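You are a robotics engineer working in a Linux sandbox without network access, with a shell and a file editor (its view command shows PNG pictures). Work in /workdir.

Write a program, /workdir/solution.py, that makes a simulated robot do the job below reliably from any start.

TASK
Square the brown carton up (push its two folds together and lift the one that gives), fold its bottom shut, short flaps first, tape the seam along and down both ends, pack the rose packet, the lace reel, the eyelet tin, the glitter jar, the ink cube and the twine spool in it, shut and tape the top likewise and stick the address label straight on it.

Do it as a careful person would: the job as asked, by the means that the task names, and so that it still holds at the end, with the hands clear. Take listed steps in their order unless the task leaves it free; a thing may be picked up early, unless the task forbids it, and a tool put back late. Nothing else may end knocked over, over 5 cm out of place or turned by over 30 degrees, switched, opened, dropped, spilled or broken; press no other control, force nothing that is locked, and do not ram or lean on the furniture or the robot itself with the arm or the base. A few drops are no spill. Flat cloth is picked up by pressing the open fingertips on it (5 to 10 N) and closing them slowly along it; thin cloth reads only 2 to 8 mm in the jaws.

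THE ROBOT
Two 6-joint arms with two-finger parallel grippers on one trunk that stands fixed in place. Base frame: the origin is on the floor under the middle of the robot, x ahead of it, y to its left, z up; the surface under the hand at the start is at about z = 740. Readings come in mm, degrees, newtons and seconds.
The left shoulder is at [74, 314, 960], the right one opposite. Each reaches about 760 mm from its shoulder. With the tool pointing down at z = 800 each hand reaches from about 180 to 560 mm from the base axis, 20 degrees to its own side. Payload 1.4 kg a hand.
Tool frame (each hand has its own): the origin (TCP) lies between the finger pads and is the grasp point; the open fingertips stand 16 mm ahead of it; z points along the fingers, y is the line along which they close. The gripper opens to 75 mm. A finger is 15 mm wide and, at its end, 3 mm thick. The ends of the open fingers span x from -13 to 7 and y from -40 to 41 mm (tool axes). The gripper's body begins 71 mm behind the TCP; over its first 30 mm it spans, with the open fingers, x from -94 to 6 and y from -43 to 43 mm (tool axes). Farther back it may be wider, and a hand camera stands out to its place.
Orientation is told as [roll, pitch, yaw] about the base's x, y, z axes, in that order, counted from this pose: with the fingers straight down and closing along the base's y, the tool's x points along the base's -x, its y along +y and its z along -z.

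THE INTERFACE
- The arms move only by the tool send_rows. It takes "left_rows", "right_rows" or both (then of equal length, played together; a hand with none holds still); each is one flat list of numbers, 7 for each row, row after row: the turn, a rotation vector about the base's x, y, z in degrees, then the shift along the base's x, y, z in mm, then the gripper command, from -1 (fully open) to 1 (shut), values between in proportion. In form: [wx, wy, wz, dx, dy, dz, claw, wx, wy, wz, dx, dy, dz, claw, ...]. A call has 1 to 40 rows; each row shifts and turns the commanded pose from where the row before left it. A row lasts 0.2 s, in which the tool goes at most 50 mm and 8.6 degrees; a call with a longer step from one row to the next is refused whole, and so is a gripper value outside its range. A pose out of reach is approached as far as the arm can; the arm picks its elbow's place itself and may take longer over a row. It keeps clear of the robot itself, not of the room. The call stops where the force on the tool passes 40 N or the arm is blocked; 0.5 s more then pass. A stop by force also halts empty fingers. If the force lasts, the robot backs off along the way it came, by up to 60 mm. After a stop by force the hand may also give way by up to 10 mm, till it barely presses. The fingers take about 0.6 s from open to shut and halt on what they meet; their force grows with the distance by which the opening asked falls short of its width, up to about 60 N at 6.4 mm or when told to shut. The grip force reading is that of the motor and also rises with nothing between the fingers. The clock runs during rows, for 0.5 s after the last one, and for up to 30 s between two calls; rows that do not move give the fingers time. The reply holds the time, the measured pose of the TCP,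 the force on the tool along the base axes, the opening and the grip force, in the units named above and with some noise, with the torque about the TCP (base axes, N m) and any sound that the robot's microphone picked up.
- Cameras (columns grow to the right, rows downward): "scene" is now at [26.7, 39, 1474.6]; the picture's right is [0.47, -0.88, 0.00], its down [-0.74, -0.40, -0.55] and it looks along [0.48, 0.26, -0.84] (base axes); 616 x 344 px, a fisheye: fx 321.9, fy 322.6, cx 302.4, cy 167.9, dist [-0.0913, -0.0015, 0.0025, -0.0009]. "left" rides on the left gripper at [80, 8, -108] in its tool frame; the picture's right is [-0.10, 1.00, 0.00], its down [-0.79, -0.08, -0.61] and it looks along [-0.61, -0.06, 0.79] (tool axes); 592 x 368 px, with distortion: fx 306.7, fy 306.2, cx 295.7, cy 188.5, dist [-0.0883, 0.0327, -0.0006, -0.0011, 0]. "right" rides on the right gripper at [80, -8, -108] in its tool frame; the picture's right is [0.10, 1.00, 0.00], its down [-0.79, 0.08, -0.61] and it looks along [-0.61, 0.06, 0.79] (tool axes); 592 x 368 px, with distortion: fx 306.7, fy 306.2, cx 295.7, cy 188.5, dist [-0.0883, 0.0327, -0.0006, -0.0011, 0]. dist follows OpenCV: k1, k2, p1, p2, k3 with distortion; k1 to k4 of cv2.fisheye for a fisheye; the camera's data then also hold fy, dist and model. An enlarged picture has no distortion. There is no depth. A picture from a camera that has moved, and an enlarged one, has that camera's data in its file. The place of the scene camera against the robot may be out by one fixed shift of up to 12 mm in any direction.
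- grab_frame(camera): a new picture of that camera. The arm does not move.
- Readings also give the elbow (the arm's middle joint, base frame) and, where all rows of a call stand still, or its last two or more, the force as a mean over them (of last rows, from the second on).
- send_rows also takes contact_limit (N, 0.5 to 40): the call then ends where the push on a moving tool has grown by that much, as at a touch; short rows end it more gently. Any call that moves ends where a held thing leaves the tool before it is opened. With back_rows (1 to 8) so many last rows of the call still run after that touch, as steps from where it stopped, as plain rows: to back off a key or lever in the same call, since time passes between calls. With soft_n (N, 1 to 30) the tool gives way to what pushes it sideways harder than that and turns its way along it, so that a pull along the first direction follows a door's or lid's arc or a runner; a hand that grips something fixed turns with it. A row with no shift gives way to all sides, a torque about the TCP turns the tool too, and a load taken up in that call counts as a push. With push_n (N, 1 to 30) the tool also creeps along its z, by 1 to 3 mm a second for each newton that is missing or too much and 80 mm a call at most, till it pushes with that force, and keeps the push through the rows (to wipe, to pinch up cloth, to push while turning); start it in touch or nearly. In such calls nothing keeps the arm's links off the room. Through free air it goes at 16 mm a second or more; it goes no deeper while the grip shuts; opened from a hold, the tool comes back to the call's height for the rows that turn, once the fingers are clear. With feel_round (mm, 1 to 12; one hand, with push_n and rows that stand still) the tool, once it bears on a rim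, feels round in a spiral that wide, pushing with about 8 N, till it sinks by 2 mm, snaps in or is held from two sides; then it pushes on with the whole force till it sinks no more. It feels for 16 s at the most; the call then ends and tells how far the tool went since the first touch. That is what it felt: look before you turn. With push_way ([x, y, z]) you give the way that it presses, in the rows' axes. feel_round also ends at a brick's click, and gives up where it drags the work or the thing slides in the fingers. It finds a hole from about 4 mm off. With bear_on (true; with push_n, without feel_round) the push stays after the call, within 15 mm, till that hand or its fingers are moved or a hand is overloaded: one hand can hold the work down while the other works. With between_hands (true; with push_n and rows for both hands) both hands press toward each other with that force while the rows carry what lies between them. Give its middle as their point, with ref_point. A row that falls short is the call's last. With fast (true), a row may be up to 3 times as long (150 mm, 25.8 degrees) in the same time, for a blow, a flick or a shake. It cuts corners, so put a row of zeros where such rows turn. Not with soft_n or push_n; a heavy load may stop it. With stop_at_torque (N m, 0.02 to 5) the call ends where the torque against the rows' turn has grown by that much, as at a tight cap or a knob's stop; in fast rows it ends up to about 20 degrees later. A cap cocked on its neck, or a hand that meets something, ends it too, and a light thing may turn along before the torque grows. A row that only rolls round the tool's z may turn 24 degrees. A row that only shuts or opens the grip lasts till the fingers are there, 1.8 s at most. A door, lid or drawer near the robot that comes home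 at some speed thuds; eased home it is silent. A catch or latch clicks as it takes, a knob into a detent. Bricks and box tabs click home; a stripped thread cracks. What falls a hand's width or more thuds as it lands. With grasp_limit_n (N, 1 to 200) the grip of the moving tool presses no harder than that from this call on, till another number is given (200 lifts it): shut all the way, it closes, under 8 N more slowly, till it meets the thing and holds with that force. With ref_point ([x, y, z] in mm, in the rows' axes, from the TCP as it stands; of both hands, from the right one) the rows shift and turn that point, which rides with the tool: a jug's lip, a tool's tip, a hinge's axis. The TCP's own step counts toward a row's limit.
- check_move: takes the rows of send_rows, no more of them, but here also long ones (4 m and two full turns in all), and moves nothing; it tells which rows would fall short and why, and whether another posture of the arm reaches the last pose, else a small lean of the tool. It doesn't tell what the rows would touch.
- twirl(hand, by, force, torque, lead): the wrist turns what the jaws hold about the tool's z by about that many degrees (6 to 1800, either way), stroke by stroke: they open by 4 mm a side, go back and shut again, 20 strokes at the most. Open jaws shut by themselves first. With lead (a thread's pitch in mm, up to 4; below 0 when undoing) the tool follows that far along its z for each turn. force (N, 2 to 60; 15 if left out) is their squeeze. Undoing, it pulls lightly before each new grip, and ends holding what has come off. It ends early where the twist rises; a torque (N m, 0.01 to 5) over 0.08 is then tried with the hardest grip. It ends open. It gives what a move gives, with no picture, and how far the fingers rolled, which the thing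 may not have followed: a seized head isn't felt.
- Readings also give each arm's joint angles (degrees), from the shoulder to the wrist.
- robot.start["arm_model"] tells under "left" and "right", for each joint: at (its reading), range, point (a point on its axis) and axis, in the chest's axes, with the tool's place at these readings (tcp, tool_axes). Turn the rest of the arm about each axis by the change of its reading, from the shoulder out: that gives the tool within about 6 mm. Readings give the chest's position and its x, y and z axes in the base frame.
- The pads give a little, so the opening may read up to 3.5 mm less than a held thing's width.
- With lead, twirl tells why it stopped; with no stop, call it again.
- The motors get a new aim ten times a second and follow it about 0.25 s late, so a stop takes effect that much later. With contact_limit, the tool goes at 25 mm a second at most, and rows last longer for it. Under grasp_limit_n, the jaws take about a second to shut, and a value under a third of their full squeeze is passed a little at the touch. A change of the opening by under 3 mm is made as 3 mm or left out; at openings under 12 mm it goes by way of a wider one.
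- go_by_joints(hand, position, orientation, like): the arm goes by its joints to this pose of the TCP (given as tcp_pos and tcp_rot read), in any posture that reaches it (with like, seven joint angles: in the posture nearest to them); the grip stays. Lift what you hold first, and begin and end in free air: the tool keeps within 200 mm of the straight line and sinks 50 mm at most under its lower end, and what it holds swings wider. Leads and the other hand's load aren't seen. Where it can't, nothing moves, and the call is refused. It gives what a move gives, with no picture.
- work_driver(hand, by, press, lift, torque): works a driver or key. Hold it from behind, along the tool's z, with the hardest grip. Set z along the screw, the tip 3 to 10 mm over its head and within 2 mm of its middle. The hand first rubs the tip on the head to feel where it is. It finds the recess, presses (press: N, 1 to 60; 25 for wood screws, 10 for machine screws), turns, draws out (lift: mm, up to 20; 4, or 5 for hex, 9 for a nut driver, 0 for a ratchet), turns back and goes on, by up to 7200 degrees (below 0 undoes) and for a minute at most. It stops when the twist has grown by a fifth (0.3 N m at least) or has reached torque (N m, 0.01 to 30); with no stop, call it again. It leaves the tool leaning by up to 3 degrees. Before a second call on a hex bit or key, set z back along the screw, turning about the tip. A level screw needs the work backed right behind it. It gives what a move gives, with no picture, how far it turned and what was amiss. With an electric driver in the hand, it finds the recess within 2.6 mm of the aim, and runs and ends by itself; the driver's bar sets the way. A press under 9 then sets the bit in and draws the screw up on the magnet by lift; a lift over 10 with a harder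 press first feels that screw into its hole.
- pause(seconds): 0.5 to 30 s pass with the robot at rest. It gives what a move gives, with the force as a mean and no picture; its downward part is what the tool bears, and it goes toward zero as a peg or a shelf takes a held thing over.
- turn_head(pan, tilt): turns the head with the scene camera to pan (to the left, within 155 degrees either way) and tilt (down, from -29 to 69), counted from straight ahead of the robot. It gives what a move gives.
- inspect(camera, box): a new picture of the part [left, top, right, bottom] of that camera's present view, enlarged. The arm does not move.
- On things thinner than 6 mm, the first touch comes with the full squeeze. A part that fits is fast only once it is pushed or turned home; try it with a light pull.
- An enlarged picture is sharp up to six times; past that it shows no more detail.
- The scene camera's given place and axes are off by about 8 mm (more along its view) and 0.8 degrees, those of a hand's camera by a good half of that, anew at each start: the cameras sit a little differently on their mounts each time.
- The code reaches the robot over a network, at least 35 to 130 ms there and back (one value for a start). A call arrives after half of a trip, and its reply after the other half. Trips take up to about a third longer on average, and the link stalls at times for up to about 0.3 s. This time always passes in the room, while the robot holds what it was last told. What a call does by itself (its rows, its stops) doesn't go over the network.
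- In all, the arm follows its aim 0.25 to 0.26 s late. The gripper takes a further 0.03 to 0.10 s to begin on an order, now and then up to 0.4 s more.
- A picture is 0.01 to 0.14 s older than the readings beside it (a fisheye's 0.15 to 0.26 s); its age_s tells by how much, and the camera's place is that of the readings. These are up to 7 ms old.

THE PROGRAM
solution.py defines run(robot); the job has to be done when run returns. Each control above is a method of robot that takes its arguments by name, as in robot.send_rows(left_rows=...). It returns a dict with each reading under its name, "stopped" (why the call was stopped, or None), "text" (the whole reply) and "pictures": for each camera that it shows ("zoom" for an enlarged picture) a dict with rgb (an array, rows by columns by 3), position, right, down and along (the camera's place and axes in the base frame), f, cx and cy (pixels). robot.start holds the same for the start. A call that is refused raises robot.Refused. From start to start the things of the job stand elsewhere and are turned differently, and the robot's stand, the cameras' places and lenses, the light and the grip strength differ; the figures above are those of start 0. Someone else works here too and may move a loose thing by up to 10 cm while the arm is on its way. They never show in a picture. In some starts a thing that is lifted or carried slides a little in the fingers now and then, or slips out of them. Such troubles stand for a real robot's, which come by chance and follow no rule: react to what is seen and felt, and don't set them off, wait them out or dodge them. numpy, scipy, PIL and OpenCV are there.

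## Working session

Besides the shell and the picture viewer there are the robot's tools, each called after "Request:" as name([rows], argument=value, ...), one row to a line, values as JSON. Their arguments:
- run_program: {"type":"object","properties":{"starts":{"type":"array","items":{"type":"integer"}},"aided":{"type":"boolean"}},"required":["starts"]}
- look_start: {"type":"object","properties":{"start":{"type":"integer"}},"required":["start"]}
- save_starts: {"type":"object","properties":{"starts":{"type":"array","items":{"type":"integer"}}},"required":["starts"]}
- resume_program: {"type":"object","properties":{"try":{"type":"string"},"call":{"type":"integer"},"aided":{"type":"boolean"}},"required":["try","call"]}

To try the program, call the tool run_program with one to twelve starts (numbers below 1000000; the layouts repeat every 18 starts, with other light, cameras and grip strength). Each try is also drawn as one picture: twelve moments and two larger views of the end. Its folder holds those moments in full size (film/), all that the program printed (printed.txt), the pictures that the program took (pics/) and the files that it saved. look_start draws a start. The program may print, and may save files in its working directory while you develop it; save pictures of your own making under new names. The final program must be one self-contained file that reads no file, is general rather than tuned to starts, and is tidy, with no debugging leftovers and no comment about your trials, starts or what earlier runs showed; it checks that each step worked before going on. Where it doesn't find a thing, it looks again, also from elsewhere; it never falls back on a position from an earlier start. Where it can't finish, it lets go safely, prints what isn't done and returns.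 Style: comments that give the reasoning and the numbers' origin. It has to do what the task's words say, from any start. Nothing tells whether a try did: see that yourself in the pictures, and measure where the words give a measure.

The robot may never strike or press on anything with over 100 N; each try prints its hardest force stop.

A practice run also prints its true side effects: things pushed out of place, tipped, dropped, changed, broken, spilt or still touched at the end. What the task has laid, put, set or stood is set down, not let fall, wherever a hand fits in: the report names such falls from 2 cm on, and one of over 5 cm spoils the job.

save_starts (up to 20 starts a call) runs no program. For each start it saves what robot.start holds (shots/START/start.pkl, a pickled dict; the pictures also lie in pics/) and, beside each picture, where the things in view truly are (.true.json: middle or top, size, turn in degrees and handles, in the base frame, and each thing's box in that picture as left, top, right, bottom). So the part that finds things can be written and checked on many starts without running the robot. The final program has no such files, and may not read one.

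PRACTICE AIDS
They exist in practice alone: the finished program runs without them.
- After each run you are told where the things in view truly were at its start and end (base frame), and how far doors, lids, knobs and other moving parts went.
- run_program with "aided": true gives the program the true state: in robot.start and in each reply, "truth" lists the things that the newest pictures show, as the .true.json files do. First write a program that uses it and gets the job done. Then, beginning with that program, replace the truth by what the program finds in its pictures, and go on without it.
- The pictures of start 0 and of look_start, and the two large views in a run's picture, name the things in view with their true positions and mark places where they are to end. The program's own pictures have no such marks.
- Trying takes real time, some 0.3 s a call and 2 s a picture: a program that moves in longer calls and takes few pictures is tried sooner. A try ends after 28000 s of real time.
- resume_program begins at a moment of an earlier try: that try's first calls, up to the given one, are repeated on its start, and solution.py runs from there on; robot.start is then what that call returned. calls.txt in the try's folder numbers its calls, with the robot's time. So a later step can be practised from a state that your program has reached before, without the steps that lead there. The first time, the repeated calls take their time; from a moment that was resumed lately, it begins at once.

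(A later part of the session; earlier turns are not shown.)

Request:
run_program(starts=[22,26], aided=true)

```text
start 22: the program ran to its end; ended at 1059 s after 551 calls; force stops 0; side effects: none; picture: runs/089_start22/film.png
truly, at the start (base frame, mm): brown carton middle [413.0, -99.0, 742.0], turned -98.0 degrees; rose packet middle [594.0, -120.0, 757.0], turned -95.0 degrees; brown carton inside top [369.0, -94.0, 828.0], turned -98.0 degrees; lace reel middle [300.0, 111.0, 753.0], turned -5.0 degrees; eyelet tin middle [248.0, 195.0, 753.0], turned 177.0 degrees; glitter jar middle [523.0, 183.0, 759.0], turned -97.0 degrees; ink cube middle [386.0, 158.0, 752.0], turned -32.0 degrees; twine spool middle [528.0, 278.0, 759.0], turned 117.0 degrees; address label middle [626.0, -309.0, 815.0], turned -55.0 degrees; brown carton back bottom flap middle [298.0, -255.0, 752.0], turned to 0.0 degrees (shut 90.0, open 0.0); brown carton back wall middle [391.0, -268.0, 752.0], turned to 178.0 degrees (shut 90.0, open 0.0); brown carton front bottom flap middle [320.0, -87.0, 742.0], turned to 0.0 degrees (shut 90.0, open 0.0); brown carton left bottom flap middle [329.0, -53.0, 749.0], turned to 0.0 degrees (shut 90.0, open 0.0); brown carton left wall middle [418.0, -65.0, 749.0], turned to 2.0 degrees (shut 90.0, open 0.0); brown carton back top flap middle [484.0, -280.0, 752.0], turned to 0.0 degrees (shut 90.0, open 0.0); second stapler arm middle [416.0, 385.0, 781.0], turned to -0.0 degrees (shut 0.0, open 9.0)
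truly, at the end (base frame, mm): brown carton middle [413.0, -41.0, 742.0], turned -94.0 degrees; rose packet middle [618.0, -168.0, 757.0], turned -129.0 degrees; brown carton inside top [368.0, -38.0, 828.0], turned -94.0 degrees; lace reel middle [278.0, 277.0, 753.0], turned 56.0 degrees; eyelet tin middle [248.0, 195.0, 753.0], turned 177.0 degrees; glitter jar middle [523.0, 183.0, 759.0], turned -97.0 degrees; ink cube middle [453.0, 247.0, 752.0], turned -8.0 degrees; twine spool middle [528.0, 278.0, 759.0], turned 117.0 degrees; address label middle [626.0, -309.0, 815.0], turned -55.0 degrees; second stapler arm middle [416.0, 385.0, 781.0], turned to -0.0 degrees (shut 0.0, open 9.0); red tape gun middle [435.0, -522.0, 769.0], turned 1.0 degrees; parcel tape roll middle [435.0, -690.0, 764.0], turned -90.0 degrees; stapler middle [415.0, 385.0, 756.0], turned -5.0 degrees
truly, parts that move: brown carton back bottom flap turns from 90 (shut) to 0 (open) degrees: 0 at the start, 0 to 0.5 on the way, 0.4 at the end; brown carton back wall turns from 90 (shut) to 0 (open) degrees: 178 at the start, 178 to 178 on the way, 178 at the end; brown carton front bottom flap turns from 90 (shut) to 0 (open) degrees: 0 at the start, 0 to 0 on the way, 0 at the end; brown carton left bottom flap turns from 90 (shut) to 0 (open) degrees: 0 at the start, 0 to 0 on the way, 0 at the end; brown carton left wall turns from 90 (shut) to 0 (open) degrees: 2 at the start, 2 to 2 on the way, 2 at the end; brown carton back top flap turns from 90 (shut) to 0 (open) degrees: 0 at the start, 0 to 0 on the way, 0 at the end; second stapler arm turns from 0 (shut) to 9 (open) degrees: -0 at the start, -0 to -0 on the way, -0 at the end; brown carton front top flap turns from 90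 (shut) to 0 (open) degrees: 0 at the start, 0 to 0 on the way, 0 at the end

start 26: the program ran to its end; ended at 1987 s after 1000 calls; force stops 0; side effects: none; picture: runs/089_start26/film.png
truly, at the start (base frame, mm): brown carton middle [442.0, -193.0, 742.0], turned -106.0 degrees; rose packet middle [439.0, 13.0, 757.0], turned 17.0 degrees; brown carton inside top [399.0, -180.0, 828.0], turned -106.0 degrees; lace reel middle [314.0, 35.0, 753.0], turned 154.0 degrees; eyelet tin middle [280.0, 141.0, 753.0], turned 138.0 degrees; glitter jar middle [381.0, 131.0, 759.0], turned 12.0 degrees; ink cube middle [624.0, -254.0, 752.0], turned 113.0 degrees; twine spool middle [541.0, -8.0, 759.0], turned -46.0 degrees; address label middle [657.0, -388.0, 815.0], turned -104.0 degrees; brown carton back bottom flap middle [304.0, -329.0, 752.0], turned to 0.0 degrees (shut 90.0, open 0.0); brown carton front bottom flap middle [352.0, -166.0, 742.0], turned to 0.0 degrees (shut 90.0, open 0.0); brown carton left bottom flap middle [366.0, -134.0, 749.0], turned to 0.0 degrees (shut 90.0, open 0.0); brown carton back wall middle [394.0, -356.0, 752.0], turned to 178.0 degrees (shut 90.0, open 0.0); brown carton left wall middle [452.0, -159.0, 749.0], turned to 2.0 degrees (shut 90.0, open 0.0); brown carton back top flap middle [484.0, -382.0, 752.0], turned to 0.0 degrees (shut 90.0, open 0.0); brown carton front top flap middle [532.0, -219.0, 742.0], turned to 0.0 degrees (shut 90.0, open 0.0)
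truly, at the end (base frame, mm): brown carton middle [399.0, -65.0, 792.0], turned 176.0 degrees; rose packet middle [404.0, -37.0, 764.0], turned -3.0 degrees; brown carton inside top [406.0, 21.0, 748.0], turned 176.0 degrees; lace reel middle [400.0, 80.0, 756.0], turned -156.0 degrees; eyelet tin middle [452.0, 75.0, 760.0], turned -157.0 degrees; glitter jar middle [428.0, 23.0, 765.0], turned 10.0 degrees; ink cube middle [409.0, 22.0, 796.0], turned 177.0 degrees; twine spool middle [379.0, 22.0, 765.0], turned -45.0 degrees; address label middle [406.0, -22.0, 845.0], turned -94.0 degrees; second stapler arm middle [416.0, 285.0, 781.0], turned to -0.0 degrees (shut 0.0, open 9.0)
truly, parts that move: brown carton back bottom flap turns from 90 (shut) to 0 (open) degrees: 0 at the start, -12.8 to 90.4 on the way, 90 at the end; brown carton front bottom flap turns from 90 (shut) to 0 (open) degrees: 0 at the start, -0.1 to 90.4 on the way, 90 at the end; brown carton left bottom flap turns from 90 (shut) to 0 (open) degrees: 0 at the start, 0 to 159.2 on the way, 89.7 at the end; brown carton back wall turns from 90 (shut) to 0 (open) degrees: 178 at the start, 45 to 178 on the way, 90.6 at the end; brown carton left wall turns from 90 (shut) to 0 (open) degrees: 2 at the start, 2 to 128.2 on the way, 89.4 at the end; brown carton back top flap turns from 90 (shut) to 0 (open) degrees: 0 at the start, -1.1 to 90.7 on the way, 90.5 at the end; brown carton front top flap turns from 90 (shut) to 0 (open) degrees: 0 at the start, 0 to 90.6 on the way, 90.4 at the end; second stapler arm turns from 0 (shut) to 9 (open) degrees: -0 at the start, -0 to -0 on the way, -0 at the end
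```

```bash
cd /workdir; dev2/lg 089_start22 130 | cut -c1-130 | awk '!/^  flat/' | head -50; echo ======; dev2/lg 089_start26 175 | grep -v "@ way0\|@ set\|@ longs\|@ dab\|^  see.*off [0-3] [01]$\|look over\|still tape gun True" | awk '/== room/{p=1} p||/PRINT|drag|stopped|pick.*False/' | grep -v "@ pinned\|@ primed\|@ stop\|@ bent\|@ alone\|@ held\|@ freed"
```

```text
 ok calibrate 69 t123
 ok survey 78 t130
== find call 78 t130
  drag [ 609.  -106.5] 86.5 [ 620. -155.] 14.5 (((0, 0, 774.0), np.float64(-53.2521029005082), 40), 5)
  drag [ 630.  -151.5] 53.2 [ 624. -112.] 18.4 (((0, 0, 774.0), np.float64(-58.66297169652766), 55), 5)
  drag [ 630.5 -151.5] 53.2 [ 624.5 -111.5] 18.5 (((0, 0, 774.0), np.float64(-58.44490990206951), 55), 5)
  drag [ 630. -152.] 53.3 [ 624.5 -111.5] 18.5 (((0, 0, 774.0), np.float64(-58.44490990206951), 55), 5)
  drag [ 631.5 -152.5] 53.2 [ 624.5 -111.5] 18.5 (((0, 0, 774.0), np.float64(-58.645623705328816), 55), 5)
  pick lace reel left 0 True 53.0 score 0.83 146
  put [281. 280.]
  pick ink cube left 0 True 49.9 score 0.43 158
  put [457. 256.]
  drag [ 630.  -151.5] 53.6 [ 624.5 -111.5] 18.5 (((0, 0, 774.0), np.float64(-58.645623705328816), 55), 5)
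  drag [ 630.5 -152. ] 53.2 [ 624.5 -111.5] 18.5 (((0, 0, 774.0), np.float64(-58.645623705328816), 55), 5)
  still rose packet False score 0.73 off 0 0
  drag [ 630.  -151.5] 53.2 [ 625.  -111.5] 18.5 (((0, 0, 774.0), np.float64(-58.6516599359029), 55), 5)
  drag [ 630.5 -152. ] 53.2 [ 625.  -111.5] 18.5 (((0, 0, 774.0), np.float64(-58.6516599359029), 55), 5)
  drag [428.2 -89. ] -96.2 [417. -30.] -90.0 (((110.0, -70, 753.0), np.float64(146.5715213674914), 40), 8)
  drag [484.3 -69.5] -120.7 [417. -30.] -90.0 (((110.0, -70, 753.0), np.float64(158.14458346540692), 40), 8)
  drag [442.5 -37.9] -100.0 [417. -30.] -90.0 (((110.0, -70, 753.0), np.float64(150.7709151710085), 40), 8)
  drag [433.3 -32.8] -95.4 [417. -30.] -90.0 (((110.0, -70, 753.0), np.float64(149.04955374675208), 40), 8)
  drag [ 632.  -152.5] 52.8 [ 615.  -121.5] 17.8 (((0, 0, 774.0), np.float64(-58.651659935902906), 48), 5)
  drag [ 631.5 -152. ] 53.2 [ 615. -122.] 17.8 (((0, 0, 774.0), np.float64(-58.87573220882865), 48), 5)
  drag [ 632.5 -152.5] 53.2 [ 615. -122.] 17.8 (((0, 0, 774.0), np.float64(-58.87573220882865), 48), 5)
  drag [ 632.5 -152.5] 53.2 [ 615. -122.] 17.8 (((0, 0, 774.0), np.float64(-58.87573220882865), 48), 5)
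  drag [ 633.5 -152.5] 53.2 [ 615. -122.] 17.8 (((0, 0, 774.0), np.float64(-58.87573220882865), 48), 5)
PRINT At 667 s: the rose packet cannot be got out of the way.
 line 1632, in make_room
  @ trouble 349 t667 [413.0, -41.0, 742.0] -94.0 0
  drag [ 632.5 -152.5] 53.2 [ 615.5 -122. ] 17.8 (((0, 0, 774.0), np.float64(-58.88174083884142), 48), 5)
  drag [ 633.5 -153. ] 53.2 [ 615.5 -122. ] 17.8 (((0, 0, 774.0), np.float64(-58.88174083884142), 48), 5)
  drag [ 633. -153.] 53.2 [ 615.5 -122. ] 17.8 (((0, 0, 774.0), np.float64(-58.88174083884142), 48), 5)
  drag [ 633. -153.] 53.2 [ 615.5 -122.5] 17.7 (((0, 0, 774.0), np.float64(-58.90509132637582), 48), 5)
  drag [ 632.5 -152. ] 53.2 [ 615.5 -122.5] 17.7 (((0, 0, 774.0), np.float64(-58.90509132637582), 48), 5)
  drag [ 632.5 -153.5] 53.2 [ 615.5 -122.5] 17.7 (((0, 0, 774.0), np.float64(-58.90509132637582), 48), 5)
  drag [ 633. -153.] 53.6 [ 615.5 -122.5] 17.7 (((0, 0, 774.0), np.float64(-58.90509132637582), 48), 5)
  drag [ 633.  -153.5] 53.6 [ 615.5 -122.5] 17.7 (((0, 0, 774.0), np.float64(-58.90509132637582), 48), 5)
  drag [ 633.5 -152.5] 53.2 [ 615.5 -122.5] 17.7 (((0, 0, 774.0), np.float64(-58.90509132637582), 48), 5)
  drag [ 632.5 -153. ] 53.6 [ 615.5 -122.5] 17.7 (((0, 0, 774.0), np.float64(-59.10580512963512), 48), 5)
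  drag [ 632.5 -153. ] 53.6 [ 615.5 -122.5] 17.7 (((0, 0, 774.0), np.float64(-59.10580512963512), 48), 5)
  drag [ 633.5 -153.5] 53.6 [ 616.  -122.5] 17.7 (((0, 0, 774.0), np.float64(-58.91107240558334), 48), 5)
  drag [ 632.5 -153.5] 53.6 [ 616.  -122.5] 17.7 (((0, 0, 774.0), np.float64(-59.11178620884264), 48), 5)
  drag [ 633.5 -153.5] 53.6 [ 616.  -122.5] 17.7 (((0, 0, 774.0), np.float64(-59.11178620884264), 48), 5)
  drag [ 633.5 -153.5] 53.6 [ 616. -123.] 17.7 (((0, 0, 774.0), np.float64(-59.13512866750188), 48), 5)
PRINT At 1058 s: the rose packet cannot be got out of the way.
 line 1632, in make_room
  @ trouble 550 t1058 [413.0, -41.0, 742.0] -94.0 0
  File "solution.py", line 2720, in <lambda>
  File "solution.py", line 2560, in <lambda>
  File "solution.py", line 2671, in attempt
======
  drag [ 442.9 -187.2] -105.8 [408. -30.] -90.0 (((110.0, -70, 753.0), np.float64(145.02433958843991), 40), 8)
  drag [429.  -39.6] -97.2 [408. -30.] -90.0 (((110.0, -70, 753.0), np.float64(130.1246484053773), 40), 8)
== room call 169 t344
  flat [412.9 -28.9] -90.7 [414.0, -34.0, 742.0]
  see 247 [413.3 -98.9] -91.4 corner 94.1 [0.6 0.7] [1.9 0.2]  score 0.93 off 14 1
  @ pinched 254 t506 [414.0, -104.0, 742.0] -92.0 0 bbf=-12.8 rw=93.4 lw=93.4 | l [ 1.5 -2.5 13.9] F[-0.  1.  2.] w3.3
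  see 260 [398.7 -34.8] -90.7 corner 89.2 [0.6 0.6] [0. 3.]  score 0.92 off 11 1
 ok erect 261 t524
== square call 261 t524
 ok bring 263 t524
  @ shorts 270 t556 [311.0, -36.0, 876.0] -91.0 90 rbf=158.1 lbf=159.2 lw=89.1 rw=89.1 | l [ 0.7 -0.8 -0.6] F[-1. -2.  0.] w0.0 | r [1.  1.3 0.9] F[-1.  1.  1.] w0.0
 ok fold_shorts 272 t561
 ok bring 288 t603
  @ astride 332 t710 [392.0, -137.0, 876.0] -1.0 90 fbf=90.4 lbf=96.7 lw=87.7 bbf=90.4 rbf=96.1 rw=87.7 | l [ 3.5 -1.8  3. ] F[-2.  0. 15.] w74.7 | r [-1.  -1.3 -0.3] F[2. 0. 
  @ half 362 t763 [392.0, -139.0, 876.0] -1.0 90 lbf=96.7 lw=87.7 bbf=90.4 fbf=90.4 rbf=96.1 | l [ 3.  -2.6  1.9] F[-3.  2. 20.] w74.7 | r [ 2.3 -1.2 -2.8] F[ 3. -1.  3.] w21.
  @ near 389 t809 [396.0, -136.0, 876.0] 0.0 90 bbf=90.4 lbf=96.7 fbf=90.4 lw=87.8 rbf=96.1 | l [-0.5 -1.6  1.7] F[ 4.  2. 17.] w0.0 | r [-1.5  3.2 10.7] F[-6.  1.  1.] w21.8
  @ taped 398 t824 [396.0, -136.0, 876.0] 0.0 90 bbf=90.4 lbf=96.7 fbf=90.4 rbf=96.1 lw=87.8 | l [-0.3  1.8 -3.1] F[ 2. -1. -2.] w0.0 | r [-5.  -0.7 -3.7] F[ 1. -1. -6.] w21.8
  tape share 1.00 rips 18
 ok tape_shut 409 t849
== bottom call 409 t849
  tape share 1.00 rips 18
  @ turned 421 t877 [384.0, -134.0, 928.0] 6.0 88 fbf=90.3 bbf=90.4 lbf=95.4 rbf=95.1 lw=87.8 | l [ 1.5  1.5 -0.5] F[-4. 12. -2.] w0.0 | r [ 0.4  1.3 -2.9] F[ -4. -11.   0.] w
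  @ landed 423 t881 [414.0, -133.0, 868.0] 25.0 88 fbf=90.3 bbf=90.4 lbf=95.1 rbf=94.7 lw=87.8 | l [ 0.3  1.4 -0.8] F[-4. 11. -0.] w0.0 | r [-0.7  1.3 -2.8] F[ -5. -10.   1.] 
  see 429 [415.6 -47. ] -1.8 corner 88.7 [90. 90.] [90.3 89.7] on end score 0.74 off 18 3
  @ turned 439 t923 [377.0, -134.0, 872.0] 175.0 87 bbf=90.3 fbf=90.3 lbf=93.2 rbf=93 | l [ 0.2  0.7 -0.1] F[ 3. 11. -0.] w0.0 | r [ 1.9  1.2 -2.3] F[ -4. -10.  -0.] w0.0
  @ landed 441 t929 [404.0, -136.0, 793.0] 176.0 89 bbf=90.3 fbf=90.3 lbf=93.2 lw=87.8 | l [-0.8  0.5  0.5] F[-5. 11.  1.] w0.0 | r [ 1.5  0.9 -1. ] F[ -4. -12.   1.] w0.0
  see 446 [405.2 -44.8] -2.6 corner 93.1 [90. 90.] [89.7 90. ]  score 0.55 off 11 1
  tape share 0.00 rips 18
 ok turn_over 450 t942
== over call 450 t942
  see 464 [350.5 -20.8] -90.0 corner 92.1 [1.5 1.9] [1.3 1.7]  score 0.99 off 7 0
  pick lace reel left 0 True 53.3 score 0.59 472
  found lace reel 497 [-29.5  56.    0. ] score 0.77
  truly | reel [-15.   57.3  -3. ] 0
  see 499 [351.2  -5.3] -88.1 corner 92.3 [-0.1  0.9] [1.3 1.8]  score 0.99 off 15 2
  see 513 [349.9 -23.5] -90.1 corner 92.2 [-0.4  1.3] [1.3 1.5]  score 0.98 off 5 0
  found lace reel 525 [-30.6  54.5   0. ] score 0.75
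  truly | reel [-14.   56.5  -3. ] 0
  see 527 [350.8  -7.7] -87.8 corner 92.3 [-0.2  1. ] [1.3 1.3]  score 1.00 off 16 2
  see 542 [349.5 -24.2] -90.4 corner 92.2 [-0.4  1.3] [1.3 1.5]  score 0.98 off 5 0
  found lace reel 556 [-29.9  53.8   0. ] score 0.76
  truly | reel [-15.   56.3  -3. ] 0
  see 558 [350.5  -9.2] -88.0 corner 92.2 [-0.3  0.4] [1.3 1.4]  score 0.98 off 15 2
 ok pack 559 t1151
== tin call 559 t1151
  see 572 [349.6 -25. ] -90.3 corner 92.3 [-0.4  0.5] [1.3 0.9]  score 0.99 off 5 0
  pick eyelet tin left 30 True 51.1 score 0.63 581
  found eyelet tin 603 [36.3 59.6  0. ] score 0.87
  truly | reel [-14.   58.5  -3. ] 0 |  tin [37.7 46.7  0. ] 0
  see 605 [363. -24.] -87.9 corner 92.2 [-0.6  0.7] [1.3 0.9]  score 1.00 off 14 2
  see 621 [349.6 -24. ] -89.9 corner 92.2 [-0.5  0.7] [1.3 1.6]  score 0.98 off 5 0
  found eyelet tin 641 [35.6 54.9  0. ] score 0.89
  truly | reel [-14.   58.3  -3. ] 0 |  tin [39.  56.3  0. ] 0
  see 643 [350.3 -18. ] -88.9 corner 92.2 [-0.5  0.8] [1.3 1.6]  score 0.99 off 6 1
  found eyelet tin 656 [29.5 53.4  0. ] score 0.88
  truly | reel [-14.   58.5  -3. ] 0 |  tin [38.  55.7  0. ] 0
  see 658 [350.   -7.1] -87.5 corner 92.2 [-0.5  0.7] [1.3 1.5]  score 0.99 off 11 1
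 ok pack 659 t1334
== reel call 659 t1334
  see 673 [349.7 -21.6] -90.2 corner 92.2 [-0.4  0.7] [1.3 1.7]  score 0.98 off 6 0
  pick rose packet left 5 True 51.4 score 0.73 682
  found rose packet 703 [  6.1 -60.    0. ] score 0.75
  truly | cket [  2. -56.   0.] 0 | reel [-15.   57.7  -3. ] 0 |  tin [38.  55.7  0. ] 0
 ok pack 706 t1419
== packet call 706 t1419
  pick twine spool left 0 True 45.1 score 0.90 716
  found twine spool 731 [-11.5  -0.5   0. ] score 0.72
  truly | cket [  2. -57.   0.] 0 | reel [-15.   57.7  -3. ] 0 |  tin [38.  55.7  0. ] 0 | pool [-16.    1.7  -2. ] 5
 ok pack 734 t1464
== spool call 734 t1464
  still glitter jar False score 0.77 off 66 14
  pick glitter jar left 10 False 65.1 score 0.77 740
  pick glitter jar left 10 True 43.7 score 0.77 748
  found glitter jar 761 [21.  -1.4  0. ] score 0.56
  truly | cket [  1. -58.   0.] 0 | reel [-15.   57.7  -3. ] 0 |  tin [38.  55.7  0. ] 0 |  jar [19.   2.3 -1.5] 6 | pool [-29.    1.5  -1. ] 6
 ok pack 764 t1516
== jar call 764 t1516
  pick ink cube left 0 True 49.6 score 0.47 774
  found ink cube 789 [ 0.  -0.5  0. ] score 0.44
  truly | cket [  1. -58.   0.] 0 | reel [-15.   57.7  -3. ] 0 |  tin [38.  55.7  0. ] 0 | cube [-2.  2. 38.] 2 |  jar [19.   2.3 -1.5] 6 | pool [-29.    1.5  -1. ] 6
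 ok pack 792 t1560
== cube call 792 t1560
 ok bring 794 t1560
  @ shorts 801 t1592 [264.0, -28.0, 792.0] 89.0 90 rtf=160.9 ltf=139.2 rw=87.8 lw=87.8 rbf=89.7 lbf=89.7 bbf=90 fbf=90 | l [ 5.3 -0.7 -3.6] F[ 1. -3.  2.] w0.0 | r [ 7.4 20.5 
 ok fold_shorts 803 t1597
  see 819 [409.8  24.1] -2.5 corner 92.1 [92.  91.9] [0.5 0.7]  score 0.95 off 5 2
 ok bring 820 t1638
  see 833 [406.3  27.1] -3.5 corner 90.6 [92.  91.8] [51.2 51. ]  score 0.76 off 5 1
  @ astride 844 t1705 [403.0, -64.0, 792.0] 176.0 90 ftf=90.5 rtf=98 btf=90.6 rw=89.4 ltf=94.2 rbf=89.7 fbf=90 | l [ 7.3 -1.7  0.5] F[-3.  3. 22.] w74.7 | r [-0.6 -0.3  0.5] F
  @ half 874 t1758 [403.0, -64.0, 792.0] 176.0 90 rtf=98 btf=90.6 rw=89.4 ftf=90.6 rbf=89.7 | l [ 6.3 -1.1 -0.4] F[-2.  4. 23.] w74.7 | r [ 2.3 -0.3 -3.2] F[2. 2. 2.] w21.8
  @ near 901 t1805 [403.0, -64.0, 792.0] 176.0 90 btf=90.6 rtf=97.9 ftf=90.5 bbf=90 rw=89.4 | l [-0.6 -1.4  1.6] F[ 3.  2. 22.] w0.0 | r [-2.1  6.3  9.4] F[-7. -0. -0.] w21.8
  @ taped 910 t1820 [403.0, -64.0, 792.0] 176.0 90 btf=90.6 rtf=97.9 ftf=90.5 ltf=94.9 bbf=90 | l [ 5.1  2.3 -5.7] F[-0. -0. -2.] w0.0 | r [-0.3 -0.5 -2.7] F[ 0. -1. -5.] w21.
  tape share 1.00 rips 38
 ok tape_shut 921 t1843
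== top call 921 t1843
 ok return_gun 939 t1880
== gun call 939 t1880
  @ label 950 t1901 [403.0, -64.0, 792.0] 176.0 90 lw=89.4 ftf=90.5 ltf=94.9 | r [ 3.9 -1.7  9.8] F[-2.  1.  0.] w0.4
 ok stick_label 998 t1982
== label call 998 t1982
== show call 1000 t1987
real 2612
```

```bash
cd /workdir; wc -l src/*.py; cat src/13_pack.py
```

```text
   131 src/01_head.py
   206 src/02_arm.py
   235 src/03_rig.py
    84 src/04_view.py
    83 src/05_carton.py
   268 src/06_eyes.py
   238 src/07_things.py
    99 src/08_setup.py
   231 src/09_handling.py
   282 src/10_flat.py
   181 src/11_fold.py
   228 src/12_tape.py
   202 src/13_pack.py
    72 src/14_label.py
    42 src/15_job.py
  2582 total


# ------------------------------------------------------------------- turning over, packing

FLOOR = TABLE + 2 * BOARD
GRAVITY_CENTRE = 66.0                 # above the bottom of the open carton, from its plates' areas

# The short flaps will sweep both ends of the box, so everything goes into three rows across its
# middle.  For each thing: u (to the right) and v (away from the robot) where it is set down, the
# height of what it stands on, the least and most that the hand can lean there with its camera and
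# its wrist's motor between the flaps, and u and v where it is to end.  The hand gets no farther
# left than -17 and no nearer to the long walls; the rest is done by pushing.  The jar nudges the spool.
PLACES = {"lace reel": (-16, 6, 0, (0, 1), (-29, 58)), "eyelet tin": (32, 6, 0, (15, 22), (30, 59)),
          "rose packet": (4, -12, 0, (6, 10), (3, -59)), "twine spool": (-17, -1, 0, (-1, 0), (-17, -1)),
          "glitter jar": (25, -1, 0, (12, 18), (22, -1)), "ink cube": (1, -1, 38, (0, 9), (1, -1))}


class Packing(Taping):
    """Turns the carton right way up and fills it."""

    def quarter_turn(self):
        """Tips the carton away from the robot, squeezed between the two hands' shut fingertips.

        They hold it at its centre of gravity, so their friction is enough for it to follow as they
        twist by 77 degrees; the table does the rest.  Returns where the hands left that centre.
        """
        rig, place, height = self.rig, self.seam(), LENGTH / 2 + BOARD
        # Of the spots that are held: u, and how far ahead the edge is that the carton tips over.
        along, ahead = (self.off_middle(), GRAVITY_CENTRE) if self.carton.on_end else (0, height)
        inward = {arm: -arm.side * place.v for arm in rig.arms}
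        spots = {arm: place(along, 0, TABLE) - (WIDTH / 2 + BOARD + 1) * way for arm, way in inward.items()}

        def aim(arm, u, z, twist, out=0, force=0):
            return Aim(spots[arm] + u * place.u + z * EZ - out * inward[arm],
                       turn(place.v, twist) @ leaning(inward[arm], 48, -place.u)).pushing(force * inward[arm])

        def both(*stages, **options):
            rig.follow({arm: [aim(arm, *stage) for stage in stages] for arm in rig.arms}, **options)

        for arm in rig.arms:
            rig.travel(arm, aim(arm, 0, height + 15, -55, 28), 0)
        both((0, height, -55, 8))
        rig.settle(*rig.arms, within=1.5)
        both((0, height, -55), (0, height, -55, -2, 3), step=3, rest=1)
        for arm, way in inward.items():
            spots[arm] = spots[arm] + way * ((arm.pose.tip - spots[arm]) @ way)
        both((0, height, -55, 0, 15), step=4, rest=1)
        summit = np.degrees(np.arctan2(ahead, height))
        both(*[(-angle / 2.5, 8 + ahead * sin(min(angle, summit)) + height * cos(min(angle, summit)), angle - 55, 0, 15)
               for angle in (0, 15, 30, 45, 60, 77)], step=6)
        self.mark("turned")
        both((-22, ahead + 27, 22, 0, 15), (0, ahead + 2, 22, 0, 15), step=4, rest=1)
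        self.mark("landed")
        if max((arm.lag @ way for arm, way in inward.items())) > 12:
            raise Trouble("the carton slipped from between the hands")
        both((0, ahead + 2, 22), (0, ahead + 2, 22, 10), step=4)
        both((0, ahead + 30, 0, 40))
        return place(along, 0, 0)

    def off_middle(self):
        """Where the centre of gravity lies along u when the carton stands on end."""
        return (LONG_WALL + BOARD) / 2 - GRAVITY_CENTRE

    def turn_over(self):
        """Bottom up and right way up, the carton has the same outline; only the tape tells which it is."""
        held = self.carton.place.centre
        for _ in range(5):
            place, corner = Place(held, self.seam().yaw), self.carton.corner
            shut = Carton(place, corner=corner, short=(90, 90), long=(90, 90))
            self.see_carton(["corner"], [shut, shut.but(place=Place(place(-self.off_middle(), 0, 0), place.yaw), on_end=True)])
            if not self.carton.on_end and self.taped_share() < 0.5:
                self.note_carton(Carton(self.carton.place, corner=self.carton.corner, shut_below=True))
                return self.see_carton(["corner"])
            held = self.quarter_turn()
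        raise Trouble("the carton does not turn over")

    def crosswise(self):
        """The carton's place with u to the right."""
        return Place(self.carton.place.centre, -90 + wrap(self.carton.place.yaw + 90, 180))

    def way_in(self, aim):
        """Aims from above the flaps down to near one in the box.  High up, the hand must lean to reach."""
        outward, box = unit(at_height(aim.tip - self.left.points[0], 0)), self.crosswise()
        # It comes in a little aside, so that neither its camera nor its back can land on a flap.
        near = aim.shifted(30 * EZ + np.interp((aim.tip - box.centre) @ box.u, (36, 60), (11, -6)) * box.u)
        return [Aim(at_height(near.tip + share * (box.centre - near.tip), TABLE + z), turn(np.cross(outward, EZ), lean) @ aim.axes)
                for z, lean, share in ((235, 16, 0.5), (165, 5, 0.3), (115, 0, 0))] + [near]

    def box_axes(self, v, lean):
        """The hand also leans toward the wall that it is near, which keeps its wrist off the flap."""
        u = self.crosswise().u
        return turn(u, np.interp(v, (-58, -30, -4, 16, 56), (-17, -2, 0, 10, 20))) @ leaning(u, lean)

    def in_box(self, grasp):
        """The aim that sets a held thing on its place, tilted if the hand cannot lean as it did."""
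        box, thing = self.crosswise(), grasp.thing
        u, v, height, leans, _ = PLACES[thing.name]
        upright = grasp.at(Place(ZERO, box.yaw - grasp.yaw), 0)
        rotation = self.box_axes(v, np.clip(grasp.pitch, *leans)) @ upright.axes.T
        foot = box(u, v, FLOOR + height + thing.size[0] / 2 * norm(rotation[:2, 2]))
        return Aim(foot + rotation @ upright.tip, rotation @ upright.axes)

    def take_for_packing(self, thing):
        """Picks a thing up with a lean that suits its place in the box."""
        low, high = PLACES[thing.name][3]
        box = self.crosswise()
        round_carton = [Block(box(200, 0, TABLE), box.axes, (LENGTH / 2 + 255, 190, 50))]
        for _ in range(6):
            grasps = [g for g in self.grasps(self.left, thing, thing.place) if low - 16 <= g.pitch <= high + 16]
            if not grasps and not self.move_aside(thing, round_carton):
                break
            grasp = min(grasps, key=lambda g: max(low - g.pitch, g.pitch - high, 0) // 6, default=None)
            if grasp and self.pick(grasp):
                return grasp
        raise Trouble(f"the left hand gets no hold on the {thing.name}")

    def set_in_box(self, thing):
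        """Leaves the hand in the box, above the thing, and returns the aim at which it let go."""
        rig, arm = self.rig, self.left
        grasp = self.take_for_packing(thing)
        self.see_carton(park=False)
        aim = self.in_box(grasp)
        way = self.way_in(aim)
        rig.travel(arm, way[0])
        self.check_hold(grasp)
        rig.move(arm, *way[1:3], step=15)
        rig.settle(arm, within=1.5)
        rig.move(arm, way[3], aim.shifted(12 * EZ), step=8)
        rig.move(arm, aim.shifted(-EZ), step=3)
        self.mark("set")
        rig.grip(arm, thing.size[1] + 6)
        arm.release()
        self.note(thing, None)
        rig.move(arm, aim.shifted(22 * EZ), way[3], step=8)
        return aim

    def pushes(self, thing, u, v):
        """Pairs of aims between which the shut fingers push a thing from a spot to its place in the box:
        with their sloping backs to the wall, then with their flat sides to the left."""
        def touching(point, u, v):
            axes = self.box_axes(v, np.interp(u + point[0], (-20, 29, 60, 85), (0, 18, 36, 44)))
            return Aim(self.crosswise()(u, v, FLOOR + height + thing.height) - axes @ point, axes)

        _, _, height, _, (goal_u, goal_v) = PLACES[thing.name]
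        side, (length, width, _), pairs = np.sign(goal_v), thing.size / 2, []
        if abs(goal_v) > 30 and side * (goal_v - v) > 6:
            pairs.append([touching(vec(-3, 7 * side, -11), max(u, -17), at - side * width) for at in (v - 6 * side, goal_v + 3 * side)])
            v = goal_v
        if u - goal_u > 6:
            pairs.append([touching(vec(6, 0, -11), at + length, np.clip(v, -54, 54)) for at in (u + 9, goal_u)])
        return pairs

    def push(self, start, end, inside):
        """Makes one such push, and leaves the hand above where it ended."""
        rig, arm, way = self.rig, self.left, self.way_in(start)
        if not inside:
            rig.travel(arm, way[0], 0)
            rig.move(arm, *way[1:3], step=15)
        if arm.jaws:
            rig.grip(arm, 0)
        rig.move(arm, way[3], start.shifted(16 * EZ), start, step=8)
        rig.move(arm, end, step=4)
        rig.settle(arm, within=1.5)
        self.mark("pushed")
        clear = end.shifted(6 * EZ + 5 * unit(start.tip - end.tip))
        rig.move(arm, clear, self.way_in(clear)[3], step=8)
        return clear

    def see_in_box(self, thing):
        """A thing's u and v in the box, or None.  The near flap hides it from the scene camera."""
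        for v, roll in ((20, 20), (-15, 5)):                     # what glares from one side may not from another
            box = self.crosswise()
            self.rig.travel(self.left, Aim(box(-30, v, TABLE + 240), turn(box.u, roll) @ leaning(heading(box.yaw + 15), 20 - roll)), FULL_OPEN)
            view = self.eyes.take(self.left)
            found = self.eyes.find(view, thing, box.centre, 100, base=FLOOR + PLACES[thing.name][2])
            self.packed(thing, view, found)
            self.see_carton()
            if found:
                return tuple((found.centre - self.carton.place.centre) @ self.crosswise().axes)[:2]
        return None

    def pack(self, thing):
        # Nearer than for taping, so that the hand reaches into the carton upright.
        station = vec(max(345, self.rig.terrain.near_edge + 65), max(self.work[1], -25), 0)
        spot = None
        for _ in range(3):
            self.bring(90, station, 2)                           # pushing may have shifted it
            last = None
            if thing.place:
                last, spot = self.set_in_box(thing), PLACES[thing.name][:2]
            for start, end in self.pushes(thing, *spot) if spot else ():
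                last = self.push(start, end, inside=last is not None)
            if last:
                self.rig.move(self.left, *self.way_in(last)[::-1], step=20)
            spot = self.see_in_box(thing)
            if spot is None:
                print(f"The {thing.name} was let go in the carton, but does not show upright there.")
            if spot is None or not self.pushes(thing, *spot):
                return

    def packed(self, *a):
        pass
```

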